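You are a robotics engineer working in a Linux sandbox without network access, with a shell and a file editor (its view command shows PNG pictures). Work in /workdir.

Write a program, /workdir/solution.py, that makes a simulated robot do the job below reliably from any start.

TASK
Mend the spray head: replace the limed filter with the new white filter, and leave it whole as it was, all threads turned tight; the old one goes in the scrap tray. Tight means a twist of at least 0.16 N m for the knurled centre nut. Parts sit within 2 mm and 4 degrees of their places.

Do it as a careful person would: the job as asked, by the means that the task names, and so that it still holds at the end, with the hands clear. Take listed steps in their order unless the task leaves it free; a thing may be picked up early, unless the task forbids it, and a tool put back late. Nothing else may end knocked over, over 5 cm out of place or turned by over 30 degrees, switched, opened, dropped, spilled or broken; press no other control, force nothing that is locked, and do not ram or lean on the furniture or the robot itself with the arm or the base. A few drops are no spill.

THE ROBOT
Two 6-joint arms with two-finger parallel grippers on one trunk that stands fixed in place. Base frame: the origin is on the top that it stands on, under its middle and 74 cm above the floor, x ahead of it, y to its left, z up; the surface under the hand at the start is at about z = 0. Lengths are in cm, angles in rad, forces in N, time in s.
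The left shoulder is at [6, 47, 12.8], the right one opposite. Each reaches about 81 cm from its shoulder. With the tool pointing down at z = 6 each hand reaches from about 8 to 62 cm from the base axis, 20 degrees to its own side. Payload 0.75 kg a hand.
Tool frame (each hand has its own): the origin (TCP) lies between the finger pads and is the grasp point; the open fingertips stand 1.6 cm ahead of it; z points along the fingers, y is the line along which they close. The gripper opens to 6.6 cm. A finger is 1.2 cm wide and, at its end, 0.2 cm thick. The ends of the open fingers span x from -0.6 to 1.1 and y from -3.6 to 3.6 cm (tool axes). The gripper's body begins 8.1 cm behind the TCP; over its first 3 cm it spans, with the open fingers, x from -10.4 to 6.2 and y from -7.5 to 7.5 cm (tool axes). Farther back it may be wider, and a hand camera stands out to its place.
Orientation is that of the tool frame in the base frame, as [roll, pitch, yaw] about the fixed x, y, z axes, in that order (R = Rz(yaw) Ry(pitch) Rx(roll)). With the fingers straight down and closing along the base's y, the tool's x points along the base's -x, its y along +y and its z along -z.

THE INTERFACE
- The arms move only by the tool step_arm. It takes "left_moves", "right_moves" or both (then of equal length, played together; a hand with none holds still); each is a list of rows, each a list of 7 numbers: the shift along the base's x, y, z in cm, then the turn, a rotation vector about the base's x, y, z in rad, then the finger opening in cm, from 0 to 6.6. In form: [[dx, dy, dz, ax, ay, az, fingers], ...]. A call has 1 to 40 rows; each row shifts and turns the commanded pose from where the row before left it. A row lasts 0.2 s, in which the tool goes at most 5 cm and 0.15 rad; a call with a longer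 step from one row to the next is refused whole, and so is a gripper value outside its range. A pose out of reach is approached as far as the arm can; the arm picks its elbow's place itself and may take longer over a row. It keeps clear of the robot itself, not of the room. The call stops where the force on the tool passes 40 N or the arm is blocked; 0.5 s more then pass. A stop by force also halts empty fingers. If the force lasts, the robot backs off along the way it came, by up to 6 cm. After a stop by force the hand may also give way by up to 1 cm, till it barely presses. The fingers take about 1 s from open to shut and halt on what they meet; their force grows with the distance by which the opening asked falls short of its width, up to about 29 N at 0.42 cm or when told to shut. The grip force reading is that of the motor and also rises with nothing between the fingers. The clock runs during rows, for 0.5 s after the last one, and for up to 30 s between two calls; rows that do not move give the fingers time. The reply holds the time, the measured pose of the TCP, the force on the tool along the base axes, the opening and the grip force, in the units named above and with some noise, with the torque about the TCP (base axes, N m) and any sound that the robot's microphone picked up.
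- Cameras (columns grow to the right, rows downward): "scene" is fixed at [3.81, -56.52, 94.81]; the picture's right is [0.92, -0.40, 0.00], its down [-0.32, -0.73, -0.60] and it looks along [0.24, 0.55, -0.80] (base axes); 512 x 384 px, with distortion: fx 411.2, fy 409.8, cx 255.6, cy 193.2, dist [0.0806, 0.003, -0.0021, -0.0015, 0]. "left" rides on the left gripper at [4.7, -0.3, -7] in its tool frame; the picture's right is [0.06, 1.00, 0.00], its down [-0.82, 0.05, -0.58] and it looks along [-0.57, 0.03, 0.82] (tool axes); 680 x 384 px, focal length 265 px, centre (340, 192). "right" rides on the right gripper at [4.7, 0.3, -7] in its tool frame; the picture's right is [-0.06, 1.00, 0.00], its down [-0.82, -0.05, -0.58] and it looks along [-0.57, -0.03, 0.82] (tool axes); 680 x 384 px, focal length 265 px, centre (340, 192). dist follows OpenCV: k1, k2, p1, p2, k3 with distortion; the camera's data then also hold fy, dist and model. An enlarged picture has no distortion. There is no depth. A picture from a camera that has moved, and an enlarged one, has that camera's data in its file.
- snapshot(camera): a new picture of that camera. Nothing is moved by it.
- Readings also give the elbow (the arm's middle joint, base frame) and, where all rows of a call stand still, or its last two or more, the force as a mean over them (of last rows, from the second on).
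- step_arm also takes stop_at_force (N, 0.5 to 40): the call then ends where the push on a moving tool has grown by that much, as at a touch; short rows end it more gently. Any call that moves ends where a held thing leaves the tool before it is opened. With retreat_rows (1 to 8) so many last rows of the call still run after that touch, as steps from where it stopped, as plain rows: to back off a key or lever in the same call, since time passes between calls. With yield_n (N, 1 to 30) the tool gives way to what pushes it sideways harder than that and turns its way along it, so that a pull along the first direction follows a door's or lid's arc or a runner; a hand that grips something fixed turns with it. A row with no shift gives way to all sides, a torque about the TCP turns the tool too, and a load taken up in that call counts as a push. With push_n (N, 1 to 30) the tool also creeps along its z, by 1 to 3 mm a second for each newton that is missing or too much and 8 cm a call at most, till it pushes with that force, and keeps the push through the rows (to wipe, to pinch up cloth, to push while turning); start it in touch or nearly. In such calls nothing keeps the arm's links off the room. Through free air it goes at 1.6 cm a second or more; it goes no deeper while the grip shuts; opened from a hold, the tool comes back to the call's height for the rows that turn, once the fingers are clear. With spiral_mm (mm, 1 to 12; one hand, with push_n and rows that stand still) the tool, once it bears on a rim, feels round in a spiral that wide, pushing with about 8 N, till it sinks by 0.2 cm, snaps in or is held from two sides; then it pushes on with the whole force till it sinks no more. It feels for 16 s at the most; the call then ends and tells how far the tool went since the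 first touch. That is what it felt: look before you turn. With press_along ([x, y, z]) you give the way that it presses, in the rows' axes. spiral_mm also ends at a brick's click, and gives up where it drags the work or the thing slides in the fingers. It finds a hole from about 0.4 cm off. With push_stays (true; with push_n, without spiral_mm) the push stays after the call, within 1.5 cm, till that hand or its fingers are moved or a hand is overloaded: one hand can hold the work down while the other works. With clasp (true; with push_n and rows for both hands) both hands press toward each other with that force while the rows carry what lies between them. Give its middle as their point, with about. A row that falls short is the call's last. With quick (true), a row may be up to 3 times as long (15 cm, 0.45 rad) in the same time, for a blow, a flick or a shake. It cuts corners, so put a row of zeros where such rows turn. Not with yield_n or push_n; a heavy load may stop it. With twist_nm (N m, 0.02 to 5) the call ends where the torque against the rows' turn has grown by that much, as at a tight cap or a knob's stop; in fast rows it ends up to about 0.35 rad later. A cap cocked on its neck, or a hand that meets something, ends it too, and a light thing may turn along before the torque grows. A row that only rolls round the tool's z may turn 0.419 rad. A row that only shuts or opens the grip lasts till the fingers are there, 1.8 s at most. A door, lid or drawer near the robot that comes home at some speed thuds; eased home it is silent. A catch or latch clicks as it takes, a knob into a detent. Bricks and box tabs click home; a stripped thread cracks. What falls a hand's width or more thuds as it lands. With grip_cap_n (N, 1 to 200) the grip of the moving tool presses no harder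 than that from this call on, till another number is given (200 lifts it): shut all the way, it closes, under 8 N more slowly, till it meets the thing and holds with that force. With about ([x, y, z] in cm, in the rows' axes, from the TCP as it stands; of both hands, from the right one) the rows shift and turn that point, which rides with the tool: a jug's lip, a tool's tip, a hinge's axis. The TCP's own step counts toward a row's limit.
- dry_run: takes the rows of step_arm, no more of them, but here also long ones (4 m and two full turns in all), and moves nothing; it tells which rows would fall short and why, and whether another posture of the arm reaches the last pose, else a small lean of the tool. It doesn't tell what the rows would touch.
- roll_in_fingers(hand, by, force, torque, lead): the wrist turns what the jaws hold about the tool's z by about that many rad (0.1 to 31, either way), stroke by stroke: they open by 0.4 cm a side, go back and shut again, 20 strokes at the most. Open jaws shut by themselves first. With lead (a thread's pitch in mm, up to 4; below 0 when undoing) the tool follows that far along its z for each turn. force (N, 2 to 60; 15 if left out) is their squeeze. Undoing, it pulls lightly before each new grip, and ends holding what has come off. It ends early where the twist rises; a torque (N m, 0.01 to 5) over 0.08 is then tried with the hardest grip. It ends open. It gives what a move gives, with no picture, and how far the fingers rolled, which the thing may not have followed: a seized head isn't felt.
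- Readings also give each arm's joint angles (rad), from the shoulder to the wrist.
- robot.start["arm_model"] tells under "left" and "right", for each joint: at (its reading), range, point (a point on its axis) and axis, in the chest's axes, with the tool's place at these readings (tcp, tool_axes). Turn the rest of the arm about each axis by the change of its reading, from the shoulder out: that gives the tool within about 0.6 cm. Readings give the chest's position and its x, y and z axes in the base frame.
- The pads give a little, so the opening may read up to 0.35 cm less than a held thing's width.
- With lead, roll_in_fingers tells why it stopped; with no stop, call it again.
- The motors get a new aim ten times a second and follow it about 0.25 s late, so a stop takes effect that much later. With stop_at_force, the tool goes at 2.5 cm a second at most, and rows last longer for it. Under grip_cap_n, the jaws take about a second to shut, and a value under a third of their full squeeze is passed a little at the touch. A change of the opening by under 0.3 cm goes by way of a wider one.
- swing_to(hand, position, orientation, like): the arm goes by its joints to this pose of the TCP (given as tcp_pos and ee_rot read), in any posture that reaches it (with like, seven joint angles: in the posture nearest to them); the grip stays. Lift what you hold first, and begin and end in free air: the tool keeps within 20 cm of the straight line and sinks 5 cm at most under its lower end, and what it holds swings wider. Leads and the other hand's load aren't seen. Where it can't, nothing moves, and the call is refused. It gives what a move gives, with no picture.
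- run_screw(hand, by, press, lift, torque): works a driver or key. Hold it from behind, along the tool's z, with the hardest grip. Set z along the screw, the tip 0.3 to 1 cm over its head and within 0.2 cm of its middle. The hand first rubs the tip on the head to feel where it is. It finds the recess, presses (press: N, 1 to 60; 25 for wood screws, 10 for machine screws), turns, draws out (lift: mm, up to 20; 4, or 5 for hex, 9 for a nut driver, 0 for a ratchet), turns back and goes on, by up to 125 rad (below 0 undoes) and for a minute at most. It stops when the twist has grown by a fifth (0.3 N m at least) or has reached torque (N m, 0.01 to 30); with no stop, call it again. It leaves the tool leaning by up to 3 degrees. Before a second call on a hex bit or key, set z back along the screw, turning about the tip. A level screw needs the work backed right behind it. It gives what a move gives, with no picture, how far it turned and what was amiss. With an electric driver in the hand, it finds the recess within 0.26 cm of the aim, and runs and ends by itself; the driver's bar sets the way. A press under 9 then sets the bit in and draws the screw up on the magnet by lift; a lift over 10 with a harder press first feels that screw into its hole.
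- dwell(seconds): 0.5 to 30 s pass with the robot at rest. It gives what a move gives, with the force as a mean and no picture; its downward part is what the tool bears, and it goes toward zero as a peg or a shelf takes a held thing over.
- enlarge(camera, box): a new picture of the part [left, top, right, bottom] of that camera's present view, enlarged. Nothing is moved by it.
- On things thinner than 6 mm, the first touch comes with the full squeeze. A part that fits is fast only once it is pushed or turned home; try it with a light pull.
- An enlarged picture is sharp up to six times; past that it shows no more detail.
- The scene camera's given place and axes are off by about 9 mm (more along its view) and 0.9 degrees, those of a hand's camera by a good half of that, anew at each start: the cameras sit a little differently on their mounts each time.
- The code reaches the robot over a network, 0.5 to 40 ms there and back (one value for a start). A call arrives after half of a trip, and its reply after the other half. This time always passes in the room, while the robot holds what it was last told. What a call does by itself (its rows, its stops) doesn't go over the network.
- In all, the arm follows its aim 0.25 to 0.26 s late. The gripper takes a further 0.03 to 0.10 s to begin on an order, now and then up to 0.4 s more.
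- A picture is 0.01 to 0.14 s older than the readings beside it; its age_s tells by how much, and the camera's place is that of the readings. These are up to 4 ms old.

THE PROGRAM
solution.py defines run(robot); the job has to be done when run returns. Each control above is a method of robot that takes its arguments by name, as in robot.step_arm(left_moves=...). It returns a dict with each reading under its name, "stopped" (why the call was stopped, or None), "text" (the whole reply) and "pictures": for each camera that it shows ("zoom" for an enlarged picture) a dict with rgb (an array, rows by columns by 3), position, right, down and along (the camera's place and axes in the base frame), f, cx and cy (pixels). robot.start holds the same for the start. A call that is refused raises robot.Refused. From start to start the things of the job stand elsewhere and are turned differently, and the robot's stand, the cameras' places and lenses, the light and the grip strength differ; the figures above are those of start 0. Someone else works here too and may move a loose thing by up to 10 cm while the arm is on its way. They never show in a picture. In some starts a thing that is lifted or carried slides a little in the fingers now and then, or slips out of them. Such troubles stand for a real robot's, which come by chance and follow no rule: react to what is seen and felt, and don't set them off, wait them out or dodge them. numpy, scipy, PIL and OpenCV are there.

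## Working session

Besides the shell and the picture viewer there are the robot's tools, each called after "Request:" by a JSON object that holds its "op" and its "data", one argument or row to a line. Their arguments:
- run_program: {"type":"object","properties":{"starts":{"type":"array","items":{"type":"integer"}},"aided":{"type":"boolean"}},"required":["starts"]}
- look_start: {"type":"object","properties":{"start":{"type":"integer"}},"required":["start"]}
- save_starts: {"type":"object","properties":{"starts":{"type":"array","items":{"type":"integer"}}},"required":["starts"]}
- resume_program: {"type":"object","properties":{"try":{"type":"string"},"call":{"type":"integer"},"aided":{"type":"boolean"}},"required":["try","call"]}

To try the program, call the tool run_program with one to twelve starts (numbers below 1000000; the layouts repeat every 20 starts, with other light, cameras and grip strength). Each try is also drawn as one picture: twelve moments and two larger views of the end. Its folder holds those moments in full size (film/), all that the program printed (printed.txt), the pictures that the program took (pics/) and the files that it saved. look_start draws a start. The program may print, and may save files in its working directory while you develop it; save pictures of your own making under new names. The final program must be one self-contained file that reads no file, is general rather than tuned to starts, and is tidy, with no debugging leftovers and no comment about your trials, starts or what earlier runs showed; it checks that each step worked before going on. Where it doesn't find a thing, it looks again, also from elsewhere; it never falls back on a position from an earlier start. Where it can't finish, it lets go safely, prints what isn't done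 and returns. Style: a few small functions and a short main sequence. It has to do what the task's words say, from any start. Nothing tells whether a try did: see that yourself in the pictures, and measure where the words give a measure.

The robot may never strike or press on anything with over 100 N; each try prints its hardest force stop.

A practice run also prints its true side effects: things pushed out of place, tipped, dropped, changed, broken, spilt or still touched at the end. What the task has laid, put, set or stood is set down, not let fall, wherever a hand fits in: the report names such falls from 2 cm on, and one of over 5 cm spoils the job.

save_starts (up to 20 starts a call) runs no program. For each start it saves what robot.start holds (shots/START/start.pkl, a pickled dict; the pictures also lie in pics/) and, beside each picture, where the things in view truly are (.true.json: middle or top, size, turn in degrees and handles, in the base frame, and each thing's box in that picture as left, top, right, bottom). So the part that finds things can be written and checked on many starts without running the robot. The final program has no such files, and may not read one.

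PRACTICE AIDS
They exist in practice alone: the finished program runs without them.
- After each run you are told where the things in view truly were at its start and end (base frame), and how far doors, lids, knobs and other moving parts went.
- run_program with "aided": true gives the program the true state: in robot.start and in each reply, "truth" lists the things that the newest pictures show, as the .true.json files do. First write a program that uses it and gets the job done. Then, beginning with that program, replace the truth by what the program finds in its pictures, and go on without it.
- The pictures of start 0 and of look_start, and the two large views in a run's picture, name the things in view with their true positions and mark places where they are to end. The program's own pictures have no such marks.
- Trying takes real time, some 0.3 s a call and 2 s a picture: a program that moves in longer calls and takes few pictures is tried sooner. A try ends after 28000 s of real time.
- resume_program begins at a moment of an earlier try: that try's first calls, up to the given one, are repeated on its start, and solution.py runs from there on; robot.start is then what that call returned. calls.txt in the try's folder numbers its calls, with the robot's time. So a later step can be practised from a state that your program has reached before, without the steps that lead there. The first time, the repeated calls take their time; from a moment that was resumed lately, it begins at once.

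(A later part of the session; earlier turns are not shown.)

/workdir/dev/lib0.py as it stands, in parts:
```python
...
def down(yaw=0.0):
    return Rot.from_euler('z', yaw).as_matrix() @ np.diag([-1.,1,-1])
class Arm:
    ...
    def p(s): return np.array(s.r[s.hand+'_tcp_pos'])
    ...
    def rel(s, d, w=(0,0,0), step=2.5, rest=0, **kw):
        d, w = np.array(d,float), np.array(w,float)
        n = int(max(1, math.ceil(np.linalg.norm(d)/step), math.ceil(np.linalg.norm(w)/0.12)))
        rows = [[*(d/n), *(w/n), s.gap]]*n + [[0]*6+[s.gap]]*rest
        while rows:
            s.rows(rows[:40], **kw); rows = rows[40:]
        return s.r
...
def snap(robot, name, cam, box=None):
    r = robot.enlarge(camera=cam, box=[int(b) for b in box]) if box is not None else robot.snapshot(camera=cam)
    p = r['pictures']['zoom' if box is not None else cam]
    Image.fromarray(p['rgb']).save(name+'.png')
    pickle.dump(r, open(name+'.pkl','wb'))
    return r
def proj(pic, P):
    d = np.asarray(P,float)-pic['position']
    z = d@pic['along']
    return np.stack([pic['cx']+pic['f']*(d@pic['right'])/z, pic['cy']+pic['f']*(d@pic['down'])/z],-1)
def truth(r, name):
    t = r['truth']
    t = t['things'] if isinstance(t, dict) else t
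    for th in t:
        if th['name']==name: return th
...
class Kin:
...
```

```bash
cd /workdir; cut -c1-220 runs/004_start16/printed.txt | sed 's/qread-qm \[[^]]*\]//'
```

```text
start t 0.0 perr [0. 0. 0.] lag mrad [0. 0. 0. 0. 0. 0.]  F [-0.3, 0.8, -0.5] [-0.01, 0.0, -0.02]
moved t 1.6 perr [-0.03  0.14  0.68] lag mrad [  1.4  11.3   7.2   0.  -10.2   0.9]  F [0.0, -1.1, 2.0] [0.14, 0.07, -0.01]
dwell t 2.6 perr [-0.07  0.13  0.55] lag mrad [ 1.3 10.8  3.5 -1.6 -7.2 -1.2]  F [0.0, -0.5, 0.8] [0.14, 0.08, 0.04]
dwell t 3.6 perr [-0.08  0.13  0.52] lag mrad [ 1.1 11.   2.2 -1.6 -6.2  0.6]  F [-1.0, -0.6, 1.5] [0.12, 0.05, -0.03]
dwell t 4.6 perr [-0.09  0.13  0.5 ] lag mrad [ 0.9 11.2  1.3 -1.6 -5.4  0.4]  F [-0.3, 0.3, 1.6] [0.13, 0.03, -0.01]
dwell t 5.6 perr [-0.1   0.12  0.46] lag mrad [-0.   9.9  1.7 -0.4 -6.2 -0.6]  F [-0.8, 0.6, 1.0] [0.13, 0.04, -0.02]
j0 0.03 t 6.3 perr [-0.099  0.129  0.41 ] lag mrad [-0.3  9.5  0.6  0.3 -5.4 -5.7]  F [1.7, -0.4, 2.5] [0.08, 0.09, 0.0]
      dw t 7.8 perr [-0.129  0.129  0.36 ] lag mrad [-0.9 10.  -1.8  0.3 -3.6 -6.3]  F [1.3, -1.2, 2.9] [0.08, 0.09, 0.02]
j0 0 t 8.6 perr [-0.25  0.04  0.37] lag mrad [-4.   9.7 -1.  -0.5 -4.6 -4.6]  F [0.0, -1.4, 2.6] [0.14, 0.1, -0.01]
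      dw t 10.1 perr [-0.22  0.11  0.24] lag mrad [-2.2  8.9 -4.2 -1.  -3.4 -3.8]  F [0.8, -2.6, 2.4] [0.16, 0.12, 0.01]
j0 -0.03 t 11.0 perr [-0.299  0.022  0.06 ] lag mrad [ -5.1   9.9 -11.6  -0.6   5.8  -2.6]  F [1.9, -3.3, 3.4] [0.11, 0.14, 0.0]
      dw t 12.6 perr [-0.259  0.072  0.03 ] lag mrad [ -3.6  10.3 -13.2  -0.5   6.9  -3.1]  F [0.2, -1.4, 1.4] [0.09, 0.07, 0.0]
j0 0 t 13.4 perr [-0.19  0.13  0.05] lag mrad [ -3.1   8.5 -10.    2.8   2.8  -6.9]  F [1.4, -1.5, 1.8] [0.07, -0.02, 0.03]
      dw t 14.9 perr [-0.22  0.12  0.03] lag mrad [ -2.8   9.6 -12.2   0.7   5.1  -4.5]  F [-0.3, -0.4, 0.9] [-0.01, -0.07, 0.06]
j1 0.03 t 15.8 perr [-0.25   0.167  0.351] lag mrad [ -4.   17.9 -13.2   3.2   5.7  -7.7]  F [-0.9, -0.8, 1.5] [0.13, 0.06, 0.0]
      dw t 17.4 perr [-0.25   0.127  0.251] lag mrad [ -2.6  14.5 -11.8  -0.8   4.8  -6.1]  F [-0.4, 0.6, 1.7] [0.1, 0.04, 0.02]
j1 0 t 18.1 perr [-0.13 -0.03 -0.99] lag mrad [ -3.4 -15.1 -12.3   0.8   6.1  -6.9]  F [1.4, -2.4, 0.2] [0.03, 0.0, 0.01]
      dw t 19.6 perr [-0.13 -0.03 -0.96] lag mrad [ -2.8 -14.  -12.9  -0.4   7.2  -6.3]  F [1.5, -2.3, -0.4] [0.03, -0.02, 0.0]
j1 -0.03 t 20.5 perr [-0.088 -0.096 -1.315] lag mrad [ -2.6 -22.6 -12.9  -1.    6.7  -6.2]  F [0.3, -0.7, -1.9] [-0.1, -0.02, 0.01]
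      dw t 22.1 perr [-0.068 -0.116 -1.245] lag mrad [ -2.8 -21.5 -12.1  -0.5   7.6  -6.3]  F [0.9, -1.5, -1.9] [-0.13, -0.05, 0.0]
j1 0 t 22.8 perr [-0.13  0.12  0.  ] lag mrad [ -1.1   7.7 -10.6   0.7   5.4  -4.7]  F [0.0, 0.7, 1.9] [0.14, 0.08, 0.02]
      dw t 24.3 perr [-0.11  0.12 -0.01] lag mrad [ -0.1   8.3 -11.8  -0.5   7.5  -3.7]  F [-1.5, 0.5, 0.8] [0.14, 0.09, 0.02]
j2 0.03 t 25.3 perr [0.029 0.059 0.189] lag mrad [ 0.2  8.3 -5.   2.5  6.6 -3.5]  F [0.6, -0.1, 0.6] [-0.1, -0.05, -0.03]
      dw t 26.9 perr [-0.001  0.089  0.179] lag mrad [-0.   7.3 -3.9  2.7  3.  -3.7]  F [-0.5, 1.2, -0.4] [-0.13, -0.08, -0.01]
j2 0 t 27.6 perr [-0.21  0.33 -0.26] lag mrad [ -0.4   8.4 -20.2   2.3   5.4  -4.1]  F [-4.9, 4.0, -2.4] [0.03, -0.01, -0.02]
      dw t 29.1 perr [-0.14  0.25 -0.14] lag mrad [ -0.1   7.5 -15.    2.2   4.6  -3.8]  F [-3.1, 3.3, -2.0] [0.01, -0.01, -0.01]
j2 -0.03 t 30.0 perr [-0.253  0.399 -0.378] lag mrad [ -0.6   8.4 -24.    3.1   4.9  -6.3]  F [-2.9, 2.8, -2.7] [0.08, 0.07, -0.01]
      dw t 31.6 perr [-0.233  0.359 -0.338] lag mrad [ -0.2   8.1 -22.2   1.9   5.   -5.8]  F [-2.1, 3.0, -2.0] [0.14, 0.07, -0.01]
j2 0 t 32.3 perr [-0.05  0.11  0.05] lag mrad [ 0.1  7.8 -9.   1.1  6.5 -4.5]  F [1.6, -2.7, 2.9] [0.09, 0.15, 0.01]
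      dw t 33.8 perr [-0.07  0.13 -0.02] lag mrad [ -0.6   7.5 -11.    2.3   7.1  -5.3]  F [1.5, -2.9, 3.1] [0.1, 0.12, 0.02]
j3 0.03 t 34.7 perr [-0.062  0.15  -0.059] lag mrad [ -0.3   6.4 -10.7   2.6   5.9  -4.4]  F [-0.9, 0.8, -0.5] [-0.07, -0.11, 0.01]
      dw t 36.2 perr [-0.082  0.15  -0.059] lag mrad [ -0.1   7.9 -12.8   1.4   8.1  -5.1]  F [-0.1, 0.9, -0.4] [-0.07, -0.09, 0.04]
j3 0 t 37.0 perr [-0.18  0.11 -0.04] lag mrad [ -0.1   7.8 -12.1  -3.8   5.9  -1.4]  F [1.3, 0.0, -0.1] [-0.02, 0.0, 0.0]
      dw t 38.5 perr [-0.17  0.12 -0.05] lag mrad [ -0.3   6.8 -11.   -2.6   4.3  -1.7]  F [-0.1, -0.2, 0.7] [-0.06, 0.05, -0.01]
j3 -0.03 t 39.4 perr [-0.168  0.111 -0.039] lag mrad [ -0.6   7.3 -11.4  -2.2   5.3  -3.1]  F [-1.0, 1.7, -0.8] [-0.1, -0.02, -0.02]
      dw t 40.9 perr [-0.118  0.141 -0.029] lag mrad [-0.1  6.5 -9.9 -0.2  3.7 -2.8]  F [-0.3, 1.8, -1.7] [-0.13, -0.01, 0.0]
j3 0 t 41.6 perr [-0.11  0.18 -0.02] lag mrad [-0.4  6.7 -9.9  1.8  2.5 -2.1]  F [-2.0, 2.6, -1.9] [-0.09, -0.09, 0.01]
      dw t 43.1 perr [-0.12  0.17  0.  ] lag mrad [-0.   6.8 -9.4  0.4  2.1 -1.6]  F [-2.6, 1.9, -1.0] [-0.09, -0.14, 0.0]
j4 0.03 t 44.1 perr [-0.01   0.001 -0.009] lag mrad [ -0.1   7.3 -10.2  -0.3  13.2  -1.6]  F [0.2, -0.5, -0.5] [-0.12, -0.12, 0.03]
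      dw t 45.7 perr [-0.04   0.041 -0.009] lag mrad [ 0.1  7.1 -9.9 -0.7 10.4 -1.3]  F [1.4, 0.9, 0.8] [-0.14, -0.08, -0.01]
j4 0 t 46.4 perr [-0.23  0.28 -0.02] lag mrad [-0.4  6.7 -9.9 -0.1 -5.1 -1.9]  F [-1.6, 2.2, -1.1] [0.15, 0.1, 0.0]
      dw t 47.9 perr [-0.21  0.25  0.01] lag mrad [-0.2  7.1 -9.4 -0.5 -3.8 -1.8]  F [-3.0, 3.4, -1.6] [0.1, 0.05, 0.0]
j4 -0.03 t 48.9 perr [-0.26   0.329  0.031] lag mrad [ -0.6   5.9  -6.9   0.7 -11.6  -2.1]  F [-3.2, 4.6, -2.0] [0.1, 0.15, -0.04]
      dw t 50.4 perr [-0.24   0.289  0.071] lag mrad [ -0.6   6.   -5.7   0.3 -10.6  -2.1]  F [-2.8, 3.7, -1.3] [0.13, 0.11, -0.07]
j4 0 t 51.1 perr [0.   0.03 0.07] lag mrad [-0.5  5.  -4.5  1.9  5.4 -2.1]  F [-0.2, 0.4, -0.4] [-0.14, -0.11, -0.01]
      dw t 52.6 perr [-0.02  0.05  0.06] lag mrad [-0.6  5.9 -6.2  1.9  6.1 -2.2]  F [-0.3, 0.1, 1.4] [-0.08, -0.1, 0.01]
j5 0.03 t 53.5 perr [-0.03  0.05  0.06] lag mrad [ 0.4  4.9 -4.8 -0.5  4.   7.8]  F [0.4, -1.3, -0.2] [-0.05, -0.1, -0.02]
      dw t 55.0 perr [-0.03  0.07  0.03] lag mrad [ 0.7  5.4 -6.5 -0.5  5.1  8.1]  F [0.1, -1.0, 1.5] [-0.02, -0.1, -0.01]
j5 0 t 55.8 perr [-0.02  0.06  0.02] lag mrad [ 0.7  4.9 -6.1 -0.5  5.3 -7.8]  F [2.5, -2.6, 2.3] [0.14, 0.09, 0.02]
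      dw t 57.3 perr [-0.05  0.08  0.  ] lag mrad [ 0.5  6.  -8.3 -0.5  6.4 -8.1]  F [2.0, -2.9, 2.1] [0.15, 0.09, 0.02]
j5 -0.03 t 58.2 perr [-0.05  0.09 -0.01] lag mrad [ 0.7  6.3 -8.9 -0.7  6.7 -2.7]  F [1.1, -0.8, 1.5] [0.05, 0.06, 0.02]
      dw t 59.8 perr [-0.05  0.1  -0.02] lag mrad [ 0.8  6.5 -9.6 -0.7  7.2 -2.5]  F [1.3, -1.5, 2.5] [0.06, 0.04, 0.0]
j5 0 t 60.5 perr [-0.05  0.1  -0.03] lag mrad [  0.8   6.5 -10.   -0.6   7.5   4.4]  F [1.4, -1.3, 0.5] [0.09, 0.08, -0.02]
      dw t 62.0 perr [-0.06  0.1  -0.05] lag mrad [  0.6   6.7 -10.9  -0.6   8.2   4.2]  F [1.6, -1.5, 1.1] [0.11, 0.04, -0.04]
```

View /workdir/runs/004_start16/b0.png

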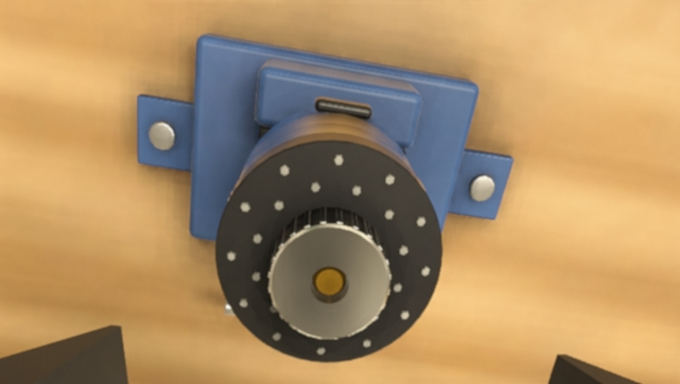

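```bash
cd /workdir; cat > dev/e3.py <<'E'
def run(robot):
    L = Arm(robot,'left'); K=Kin(robot.start,'left')
    h = np.array(truth(robot.start,'spray rose')['centre'])+[0,0,.7]
    st=dict(p=L.p.copy(),R=L.R.copy())
    def cmd(p,R,**kw):
        L.rel(p-st['p'],Rot.from_matrix(R@st['R'].T).as_rotvec(),**kw); st['p']=p.copy(); st['R']=R.copy()
    n=0
    def T(y=0,a=0,b=0): return Rot.from_rotvec([a,b,0]).as_matrix()@down(y)
    poses=[([0,0,7],T()),([0,0,12],T()),([0,0,18],T()),([0,0,7],T()),([0,0,7],T(.8)),([0,0,7],T(1.57)),([0,0,7],T(0)),([0,0,7],T(-.8)),([0,0,7],T(-1.57)),([0,0,7],T(-2.2)),
       ([0,0,7],T()),([0,0,7],T(0,.15,0)),([0,0,7],T(0,-.15,0)),([0,0,7],T(0,0,.15)),([0,0,7],T(0,0,-.15)),
       ([-8,0,7],T()),([-14,0,7],T()),([-8,8,7],T()),([-8,16,7],T(-.5)),([-8,-8,7],T(.3)),([-12,-8,-2],T(.5)),([-12,8,-2],T(-.5)),([-12,14,-6],T(-.7)),([-12,14,7],T(-.7)),([0,0,7],T())]
    for d,R in poses:
        cmd(h+d,R,rest=3)
        Rm=L.R
        pic=dict(position=L.p+Rm@[4.7,-.3,-7],right=Rm@[.06,1,0],down=Rm@[-.82,.05,-.58],along=Rm@[-.57,.03,.82],f=265,cx=340,cy=192)
        u,v=proj(pic,h); s=265*4.5/((h-pic['position'])@pic['along'])+20
        box=[max(0,u-s*1.3),max(0,v-s),min(680,u+s*1.3),min(384,v+s)]
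        if box[3]-box[1]<30: continue
        snap(robot,f'b{n}','left',box); pickle.dump(L.r,open(f'r{n}.pkl','wb')); n+=1
E
cat dev/lib0.py dev/e3.py > solution.py
```

```text
(no output)
```

Request:
{"op": "run_program", "data": {
  "starts": [16,0],
  "aided": true
}}

```text
start 16: the program ran to its end; ended at 63 s after 49 calls; force stops 0; side effects: none; picture: runs/005_start16/film.png
truly, at the start (base frame, cm): white filter middle [28.2, -4.9, 1.3], turned 21.0 degrees; chrome shell middle [30.8, 14.0, 9.3], turned -90.0 degrees; spray rose middle [30.8, 14.0, 11.1], turned -90.0 degrees; knurled centre nut middle [30.8, 14.0, 12.5], turned -90.0 degrees; scrap tray top [24.7, -20.1, 0.4], turned -86.0 degrees; scrap tray middle [24.7, -20.1, 1.5], turned -86.0 degrees; leaflet middle [54.2, 17.6, 13.3], turned -74.0 degrees
truly, at the end (base frame, cm): white filter middle [28.2, -4.9, 1.3], turned 21.0 degrees; chrome shell middle [30.8, 14.0, 9.3], turned -90.0 degrees; spray rose middle [30.8, 14.0, 11.1], turned -90.0 degrees; knurled centre nut middle [30.8, 14.0, 12.5], turned -90.0 degrees; scrap tray top [24.7, -20.1, 0.4], turned -86.0 degrees; leaflet middle [54.2, 17.6, 13.3], turned -74.0 degrees; scrap tray middle [24.7, -20.1, 1.5], turned -86.0 degrees

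start 0: the program ran to its end; ended at 65 s after 49 calls; force stops 0; side effects: none; picture: runs/005_start0/film.png
truly, at the start (base frame, cm): white filter middle [30.4, 3.5, 1.3], turned -171.0 degrees; chrome shell middle [30.8, 19.0, 9.3], turned -90.0 degrees; spray rose middle [30.8, 19.0, 11.1], turned -90.0 degrees; knurled centre nut middle [30.8, 19.0, 12.5], turned -90.0 degrees; scrap tray top [21.0, -8.6, 0.4], turned -115.0 degrees; leaflet middle [59.9, 22.5, 13.3], turned -83.0 degrees
truly, at the end (base frame, cm): white filter middle [30.4, 3.5, 1.3], turned -171.0 degrees; chrome shell middle [30.8, 19.0, 9.3], turned -90.0 degrees; spray rose middle [30.8, 19.0, 11.1], turned -90.0 degrees; knurled centre nut middle [30.8, 19.0, 12.5], turned -90.0 degrees; scrap tray top [21.0, -8.6, 0.4], turned -115.0 degrees; leaflet middle [59.9, 22.5, 13.3], turned -83.0 degrees; scrap tray middle [21.0, -8.6, 1.5], turned -115.0 degrees
```

```bash
cd /workdir; python3 - <<'E'
from PIL import Image
import glob
W=Image.new('RGB',(340*6,192*8))
for k,s in enumerate([16,0]):
  for i in range(24):
    W.paste(Image.open(f'runs/005_start{s}/b{i}.png').resize((340,192)),((i%6)*340,(i//6+4*k)*192))
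W.save('pics/m.png')
E
```

```text
(no output)
```

View /workdir/pics/m.png

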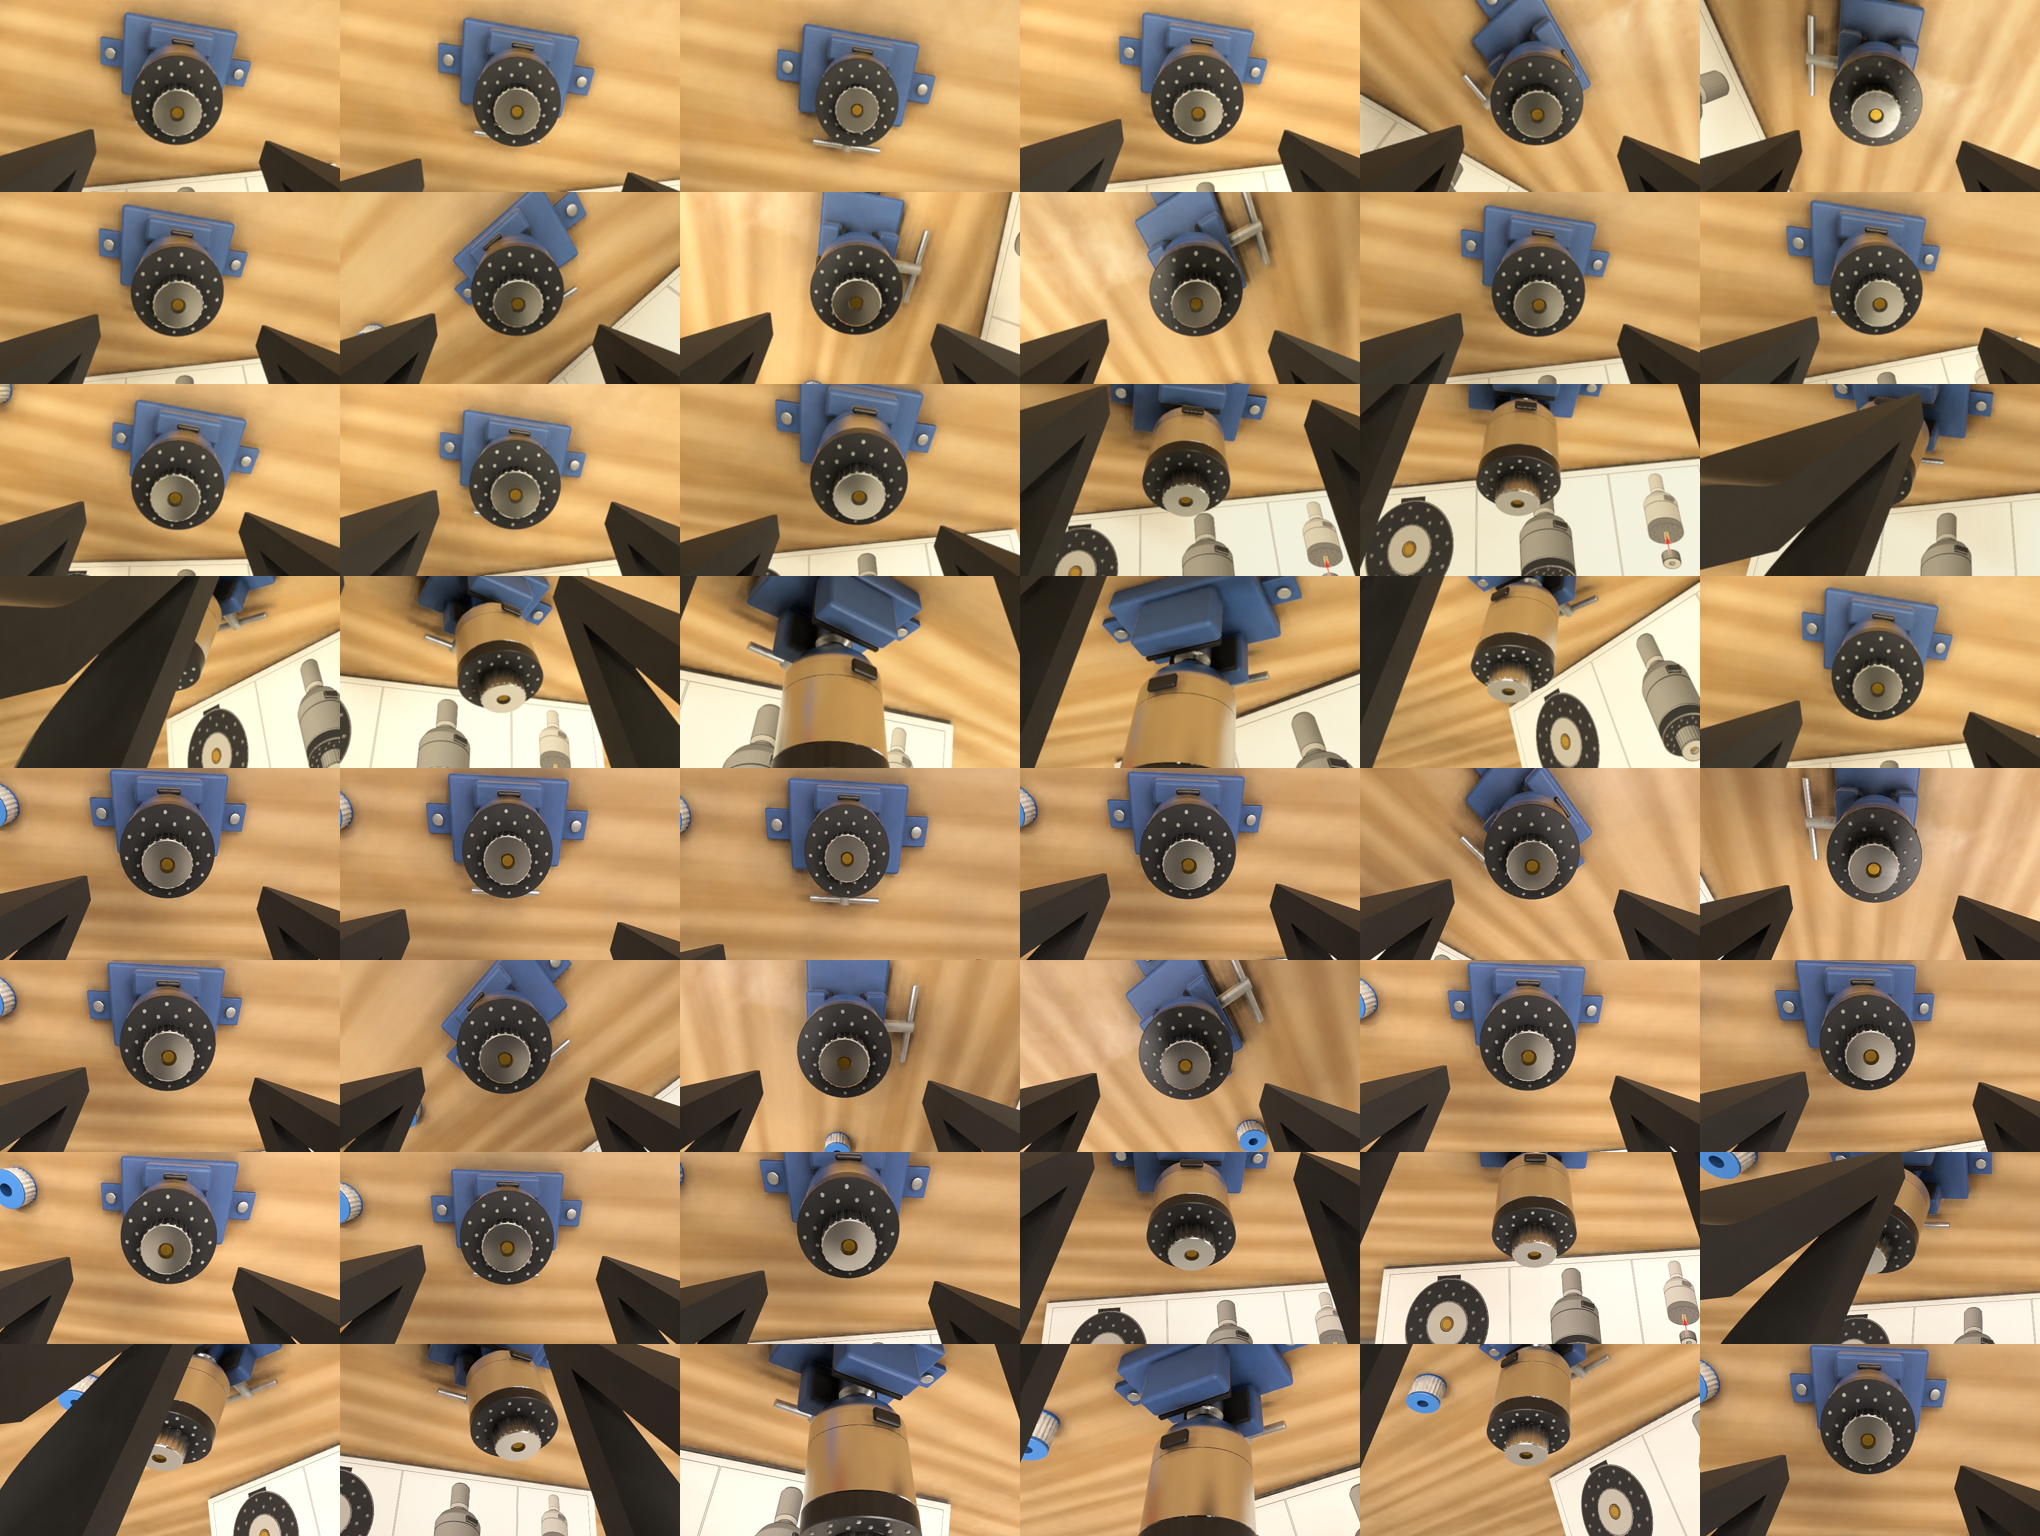

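```bash
cd /workdir; cat > dev/pnp.py <<'E'
import numpy as np, cv2, pickle, sys
from scipy.spatial.transform import Rotation as Rot
from scipy.optimize import least_squares
np.set_printoptions(precision=3, suppress=True, linewidth=200)
def axes(pic):
    M=np.stack([pic['right'],pic['down'],pic['along']],1); U,_,V=np.linalg.svd(M); return U@V
def prj(pic,C,p,P):
    d=(np.asarray(P)-p)@C
    return d[...,:2]/d[...,2:]*pic['f']+[pic['cx'],pic['cy']]
def dots(pic,r):
    g=cv2.cvtColor(pic['rgb'],cv2.COLOR_RGB2GRAY).astype(np.float32)
    k=int(r*3.5)|1
    op=cv2.morphologyEx(cv2.GaussianBlur(g,(0,0),.8),cv2.MORPH_OPEN,cv2.getStructuringElement(cv2.MORPH_ELLIPSE,(k,k)))
    th=cv2.GaussianBlur(g,(0,0),.8)-op
    m=((th>22)&(op<110)).astype(np.uint8)
    n,lab,st,ce=cv2.connectedComponentsWithStats(m)
    out=[]
    for i in range(1,n):
        if 0.4*np.pi*r*r<st[i,4]<2.6*np.pi*r*r and max(st[i,2:4])<3.6*r:
            yy,xx=np.nonzero(lab==i); w=th[yy,xx]; w=np.clip(w-0.3*w.max(),0,None)
            out.append([(xx*w).sum()/w.sum()+.5,(yy*w).sum()/w.sum()+.5])
    return np.array(out)
def screws(pic):
    rgb=pic['rgb'].astype(np.float32); rgb=cv2.GaussianBlur(rgb,(0,0),1)
    b=(rgb[...,2]-rgb[...,0])/(rgb.sum(2)+30)
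    m=(b>0.07).astype(np.uint8)
    cs,h=cv2.findContours(m,cv2.RETR_CCOMP,cv2.CHAIN_APPROX_NONE)
    out=[]
    for c,hh in zip(cs,h[0]):
        if hh[3]>=0 and len(c)>15:
            e=cv2.fitEllipse(c)
            if abs(cv2.contourArea(c)/(np.pi/4*e[1][0]*e[1][1])-1)<.08: out.append([e[0][0]+.5,e[0][1]+.5,*e[1]])
    return np.array(out).reshape(-1,4)
def ring(ro,ri,z=0):
    a=np.arange(12)*np.pi/6
    return np.vstack([np.c_[ro*np.cos(a),ro*np.sin(a),a*0+z],np.c_[ri*np.cos(a+np.pi/12),ri*np.sin(a+np.pi/12),a*0+z]])
def load(d,n):
    r=pickle.load(open(f'{d}/b{n}.pkl','rb')); rr=pickle.load(open(f'{d}/r{n}.pkl','rb'))
    return r['pictures']['zoom'],rr
def back(pic,uv,z):
    C=axes(pic); d=np.c_[(uv-[pic['cx'],pic['cy']])/pic['f'],np.ones(len(uv))]@C.T
    return pic['position']+d*((z-pic['position'][2])/d[:,2:])
if __name__=='__main__':
    for d,h in (('runs/005_start16',[30.8,14,11.8]),('runs/005_start0',[30.8,19,11.8])):
      for n in (0,2,5,8):
        pic,rr=load(d,n); h=np.array(h)
        r=0.1*pic['f']/((h-pic['position'])@pic['along'])
        D=dots(pic,r); P=back(pic,D,h[2])[:,:2]-h[:2]; P=P[np.hypot(*P.T)<3.2]
        print(n,r,len(P),P.mean(0)); S=screws(pic); print(S, back(pic,S[:,:2],0.5)-h)
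        if n==0:
            c=P.mean(0)
            for it in range(5):
                rad=np.hypot(*(P-c).T); o=rad>2.05
                c=least_squares(lambda c:np.hypot(*(P[o]-c[:2]).T)-c[2],[*c,2.3]).x[:2]
            print(c,np.c_[np.hypot(*(P-c).T),np.degrees(np.arctan2(*(P-c).T[::-1]))%30].T)
E
python3 dev/pnp.py
```

```text
0 3.43218401537367 21 [0.016 0.566]
[[477.098 148.514  21.824  25.311]
 [301.372 102.244   8.136  11.125]
 [220.812 106.497  23.21   26.345]] [[  1.052   6.768 -11.3  ]
 [ -0.48   -1.882 -11.3  ]
 [ -0.059  -5.664 -11.3  ]]
[0.362 0.529] [[ 2.795  2.28   2.299  2.265  1.741  1.732  1.775  2.342  1.723  2.288  1.802  1.751  2.37   2.309  1.836  1.783  2.405  2.346  2.411  2.381  2.402]
 [ 2.335 29.712  0.305 28.949 15.565 14.306 16.209  0.616 13.321 28.244 16.173 12.316  0.611 27.545 15.6   12.119 29.849 27.381 29.088 27.714 28.357]]
2 3.084925223656004 25 [0.261 0.588]
[[484.435 178.946  23.492  27.449]
 [215.277 133.568  24.574  28.271]] [[  1.061   6.774 -11.3  ]
 [ -0.044  -5.631 -11.3  ]]
5 3.4943186550329908 16 [0.358 0.033]
[[366.254  78.721   5.286  10.078]
 [380.25   67.39   12.289  31.734]] [[ -1.044  -1.51  -11.3  ]
 [ -1.638  -1.998 -11.3  ]]
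8 3.450924252639221 21 [ 0.388 -0.026]
[[390.723  85.689  10.325  17.638]] [[  2.185   1.443 -11.3  ]]
0 3.45318354700425 22 [-0.771 -0.092]
[[469.335 101.635  21.226  25.344]
 [202.976  90.668  21.974  26.354]] [[ -0.686   5.867 -11.3  ]
 [ -0.441  -6.583 -11.3  ]]
[-0.505 -0.165] [[ 2.256  2.758  2.252  2.286  1.721  1.713  1.708  1.763  2.268  2.324  1.732  1.797  2.299  2.369  1.762  1.84   2.315  1.833  2.401  2.346  2.389  2.36 ]
 [ 5.941  0.731  4.807  6.839 21.823 20.598 19.198 22.424  4.257  7.088 18.424 22.36   3.883  6.827 18.184 21.755  3.588 18.895  6.021  3.674  5.217  4.612]]
2 3.075244831774297 28 [-0.513 -0.328]
[[472.261 129.28   22.964  27.268]
 [193.765 113.489  23.719  28.133]] [[ -0.874   5.762 -11.3  ]
 [ -0.763  -6.681 -11.3  ]]
5 3.477654550570291 21 [-0.245 -0.616]
[] []
8 3.489218388100694 21 [-0.451  0.439]
[[365.916  72.458   9.175  14.591]
 [300.16   68.976  11.458  16.249]] [[  0.953   1.894 -11.3  ]
 [ -2.06    1.846 -11.3  ]]
```

```bash
cd /workdir; cat > dev/ba.py <<'E'
from pnp import *
def match(pic,h):
    r=0.1*pic['f']/((h-pic['position'])@pic['along'])
    D=dots(pic,r)
    if len(D)<8: return None
    P=back(pic,D,h[2])[:,:2]-h[:2]
    M=ring(2.35,1.77)[:,:2]
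    best=None
    for a in np.radians(np.arange(-10,10.1,2.5)):
        Q=M@Rot.from_euler('z',a).as_matrix()[:2,:2].T
        for dx in np.arange(-1.5,1.5,.1):
            for dy in np.arange(-1.5,1.5,.1):
                dd=np.linalg.norm(P[:,None]-Q[None]-[dx,dy],axis=2)
                sc=np.exp(-(dd.min(1)/.15)**2).sum()
                if best is None or sc>best[0]: best=(sc,dd,dx,dy)
    dd=best[1]; ok=dd.min(1)<.25
    if ok.sum()<10: return None
    S=screws(pic); SP=back(pic,S[:,:2],0.5)[:,:2]-h[:2]-best[2:]
    sc=[(S[i,:2],np.sign(SP[i,1])) for i in range(len(S)) if abs(SP[i,0])<2 and abs(abs(SP[i,1])-6.2)<1.3]
    return D[ok],dd.argmin(1)[ok],sc
obs=[]
for d,h in (('../runs/005_start16',[30.8,14,11.8]),('../runs/005_start0',[30.8,19,11.8])):
    for n in range(24):
        pic,rr=load(d,n); h=np.array(h); m=match(pic,h)
        if m: obs.append((d,n,pic,rr,h,m))
def res1(o,x,g):
    d,n,pic,rr,h,(D,idx,sc)=o
    C=Rot.from_rotvec(x[:3]).as_matrix()@axes(pic); p=pic['position']+x[3:]
    r=[(prj(pic,C,p,ring(g[0],g[1])[idx]+h)-D).ravel()]
    for uv,sg in sc: r.append(prj(pic,C,p,np.array([h[0]+g[2],h[1]+sg*g[3],g[4]]))-uv)
    return np.concatenate(r)
def res(X):
    g=X[:5]
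    return np.concatenate([res1(o,X[5+6*i:11+6*i],g) for i,o in enumerate(obs)]+[[(g[0]-RO)*1e3]])
RO=2.35
X=least_squares(res,np.r_[2.35,1.77,0,6.2,.5,np.zeros(6*len(obs))],loss='soft_l1',f_scale=.5).x
print(X[:5])
for i,o in enumerate(obs):
    x=X[5+6*i:11+6*i]; pic,rr=o[2:4]; r=res1(o,x,X[:5])
    dR=Rot.from_rotvec(x[:3]).as_matrix(); tcp=np.array(rr['left_tcp_pos']); t=pic['position']+x[3:]+dR@(tcp-pic['position'])-tcp
    Rt=Rot.from_euler('xyz',rr['left_ee_rot']).as_matrix()
    print(o[0][-2:],o[1],len(o[5][0]),len(o[5][2]),'rms %.2f'%np.sqrt(np.mean(r**2)),'tcp',tcp,'rot base',np.degrees(x[:3]).round(2),'tool',np.degrees(Rt.T@x[:3]).round(2),'dtcp',t.round(2),'tool',(Rt.T@t).round(2))
E
cd dev; python3 ba.py
```

```text
[2.35  1.801 0.178 6.203 0.747]
16 0 20 2 rms 2.45 tcp [30.64 14.08 19.36] rot base [-0.01  0.44  1.06] tool [ 0.01  0.44 -1.06] dtcp [-0.39 -0.51  0.09] tool [ 0.39 -0.51 -0.09]
16 1 22 2 rms 2.57 tcp [30.53 14.22 23.89] rot base [-0.03  0.66  1.12] tool [ 0.03  0.66 -1.12] dtcp [-0.3  -0.52  0.08] tool [ 0.3  -0.52 -0.08]
16 2 23 2 rms 2.77 tcp [30.63 14.08 29.93] rot base [-0.12  0.96  1.09] tool [ 0.11  0.95 -1.09] dtcp [-0.17 -0.5   0.1 ] tool [ 0.17 -0.5  -0.1 ]
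16 3 20 2 rms 2.34 tcp [30.66 14.08 18.15] rot base [0.1  0.19 1.07] tool [-0.08  0.21 -1.07] dtcp [-0.41 -0.5   0.08] tool [ 0.42 -0.5  -0.08]
16 4 20 0 rms 0.15 tcp [30.72 14.1  18.16] rot base [-0.22 -0.04  1.02] tool [ 0.16  0.15 -1.02] dtcp [-0.04 -0.65  0.03] tool [ 0.5  -0.42 -0.05]
16 5 15 0 rms 0.17 tcp [30.68 14.16 18.38] rot base [-0.19 -0.12  0.99] tool [ 0.09  0.19 -0.99] dtcp [ 0.36 -0.47  0.  ] tool [ 0.47 -0.36 -0.02]
16 6 20 2 rms 2.41 tcp [30.79 13.99 18.27] rot base [0.06 0.33 1.08] tool [-0.05  0.34 -1.08] dtcp [-0.39 -0.53  0.07] tool [ 0.39 -0.52 -0.07]
16 7 19 1 rms 0.25 tcp [30.74 13.97 18.29] rot base [0.1  1.39 0.85] tool [ 0.94  1.03 -0.85] dtcp [-0.44 -0.11  0.1 ] tool [ 0.23 -0.4  -0.1 ]
16 8 20 0 rms 0.20 tcp [30.66 14.17 18.51] rot base [ 0.2  -0.17  0.94] tool [-0.16  0.18 -0.95] dtcp [-0.43  0.27  0.05] tool [ 0.27 -0.43 -0.04]
16 9 21 0 rms 0.22 tcp [30.61 14.17 18.77] rot base [ 0.   -0.07  0.96] tool [-0.06  0.01 -0.96] dtcp [-0.1   0.45  0.03] tool [ 0.31 -0.35 -0.03]
16 10 20 2 rms 2.34 tcp [30.82 14.12 18.07] rot base [0.05 0.23 1.09] tool [-0.04  0.24 -1.09] dtcp [-0.41 -0.53  0.05] tool [ 0.41 -0.53 -0.05]
16 11 21 2 rms 2.35 tcp [30.6  14.25 18.82] rot base [ 0.08 -0.78  1.03] tool [-0.08 -0.63 -1.12] dtcp [-0.44 -0.51 -0.02] tool [ 0.44 -0.51 -0.06]
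16 12 20 2 rms 2.46 tcp [30.74 13.99 17.91] rot base [-0.01  1.4   1.04] tool [ 0.02  1.25 -1.22] dtcp [-0.37 -0.48  0.17] tool [ 0.38 -0.5  -0.1 ]
16 13 21 2 rms 2.38 tcp [30.5  14.23 18.89] rot base [0.71 0.44 1.05] tool [-0.54  0.44 -1.15] dtcp [-0.38 -0.49  0.12] tool [ 0.39 -0.5  -0.07]
16 14 20 2 rms 2.62 tcp [30.72 13.96 18.01] rot base [-0.6   0.3   1.11] tool [ 0.45  0.31 -1.17] dtcp [-0.42 -0.53  0.01] tool [ 0.41 -0.53 -0.07]
16 15 16 2 rms 2.20 tcp [22.83 13.96 18.32] rot base [-0.    0.39  1.28] tool [ 0.    0.41 -1.27] dtcp [-0.38  0.01  0.11] tool [ 0.38  0.01 -0.11]
16 16 17 0 rms 0.17 tcp [16.97 14.15 18.37] rot base [-0.22  0.05  1.01] tool [ 0.22  0.07 -1.01] dtcp [-0.4   0.47  0.09] tool [ 0.41  0.48 -0.08]
16 19 16 1 rms 0.29 tcp [22.89  6.34 19.02] rot base [-0.19  1.02  1.37] tool [-0.13  1.03 -1.37] dtcp [-0.68 -0.08  0.19] tool [ 0.67  0.13 -0.2 ]
16 22 19 0 rms 0.19 tcp [18.6  28.42 18.61] rot base [ 0.1  -0.02  1.1 ] tool [-0.07  0.04 -1.1 ] dtcp [0.5  0.58 0.08] tool [-0.    0.76 -0.08]
16 23 20 2 rms 2.36 tcp [30.57 14.3  18.91] rot base [0.03 0.33 1.15] tool [-0.03  0.33 -1.15] dtcp [-0.4  -0.52  0.08] tool [ 0.4  -0.52 -0.08]
t0 0 21 2 rms 2.20 tcp [30.39 19.3  18.97] rot base [ 1.04 -1.32 -4.93] tool [-1.03 -1.36  4.92] dtcp [0.27 0.07 0.12] tool [-0.27  0.07 -0.12]
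t0 1 24 2 rms 2.43 tcp [30.55 19.09 23.91] rot base [ 1.05 -1.47 -4.78] tool [-1.03 -1.5   4.78] dtcp [0.21 0.02 0.15] tool [-0.21  0.02 -0.15]
t0 2 24 2 rms 2.48 tcp [30.54 19.06 29.97] rot base [ 0.96 -1.28 -4.44] tool [-0.93 -1.28  4.45] dtcp [ 0.25 -0.02  0.11] tool [-0.25 -0.02 -0.11]
t0 3 20 2 rms 2.21 tcp [30.63 18.99 18.23] rot base [ 1.05 -1.33 -4.91] tool [-1.1  -1.44  4.87] dtcp [0.29 0.04 0.14] tool [-0.29  0.04 -0.14]
t0 4 21 0 rms 0.18 tcp [30.58 19.07 18.38] rot base [ 1.12 -0.87 -4.97] tool [-0.05 -1.55  4.93] dtcp [0.26 0.11 0.16] tool [-0.26 -0.1  -0.15]
t0 5 20 0 rms 0.18 tcp [30.54 19.07 18.63] rot base [ 0.92 -1.33 -5.1 ] tool [ 1.5  -0.99  5.04] dtcp [0.09 0.15 0.14] tool [-0.15 -0.09 -0.13]
t0 6 20 2 rms 2.18 tcp [30.68 18.93 18.33] rot base [ 1.05 -1.44 -4.92] tool [-1.06 -1.56  4.88] dtcp [0.26 0.03 0.15] tool [-0.26  0.03 -0.15]
t0 7 22 0 rms 1.34 tcp [30.66 18.9  18.33] rot base [ 0.59 -1.07 -5.06] tool [-1.26 -0.34  5.04] dtcp [ 0.29 -0.02  0.14] tool [-0.22  0.19 -0.14]
t0 8 20 0 rms 0.16 tcp [30.68 18.95 18.34] rot base [ 0.5  -0.94 -5.06] tool [-0.95  0.62  5.04] dtcp [ 0.23 -0.08  0.13] tool [-0.08  0.23 -0.13]
t0 9 21 0 rms 0.18 tcp [30.55 19.07 18.43] rot base [ 0.91 -0.72 -5.09] tool [0.01 1.3  5.06] dtcp [ 0.15 -0.12  0.11] tool [-0.01  0.19 -0.12]
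t0 10 21 2 rms 2.25 tcp [30.6  19.01 18.23] rot base [ 1.05 -1.29 -4.95] tool [-1.08 -1.38  4.92] dtcp [0.28 0.03 0.11] tool [-0.28  0.03 -0.11]
t0 11 20 2 rms 2.27 tcp [30.55 19.24 19.  ] rot base [ 1.04 -1.59 -4.91] tool [-0.99 -2.32  4.62] dtcp [ 0.26 -0.01  0.18] tool [-0.26  0.02 -0.18]
t0 12 20 2 rms 2.28 tcp [30.67 18.93 18.16] rot base [ 1.06 -1.02 -4.92] tool [-1.08 -0.41  5.01] dtcp [0.27 0.07 0.09] tool [-0.27  0.06 -0.1 ]
t0 13 22 2 rms 2.08 tcp [30.48 19.13 19.05] rot base [ 0.95 -1.43 -4.89] tool [-1.62 -1.44  4.71] dtcp [0.26 0.06 0.08] tool [-0.25  0.06 -0.11]
t0 14 20 2 rms 2.51 tcp [30.76 18.93 18.15] rot base [ 1.13 -1.42 -4.93] tool [-0.45 -1.54  5.  ] dtcp [ 0.25 -0.04  0.19] tool [-0.27 -0.03 -0.16]
t0 15 17 1 rms 0.29 tcp [22.88 18.87 18.39] rot base [ 0.46 -0.08 -4.94] tool [-0.44 -0.17  4.94] dtcp [0.44 0.57 0.37] tool [-0.44  0.58 -0.36]
t0 16 17 0 rms 0.15 tcp [16.78 18.89 18.57] rot base [ 0.28 -1.   -5.05] tool [-0.24 -1.11  5.03] dtcp [0.46 0.98 0.25] tool [-0.46  0.98 -0.22]
t0 18 10 0 rms 0.10 tcp [22.84 34.92 19.01] rot base [ 1.12 -0.71 -5.21] tool [-1.3  -0.08  5.22] dtcp [1.59 0.61 0.2 ] tool [-1.1  1.3 -0.2]
t0 19 16 0 rms 0.13 tcp [22.66 11.22 18.98] rot base [ 0.32 -1.15 -4.99] tool [ 0.12 -1.21  4.98] dtcp [-0.21  0.65  0.21] tool [ 0.    0.69 -0.21]
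t0 22 19 1 rms 1.18 tcp [18.56 33.06 18.63] rot base [ 0.57 -1.8  -4.36] tool [-1.65 -1.03  4.33] dtcp [ 1.31  0.62 -0.13] tool [-0.6   1.32  0.13]
t0 23 21 2 rms 2.22 tcp [30.51 19.2  19.02] rot base [ 1.05 -1.3  -4.94] tool [-1.   -1.32  4.94] dtcp [0.29 0.03 0.14] tool [-0.29  0.03 -0.13]
```

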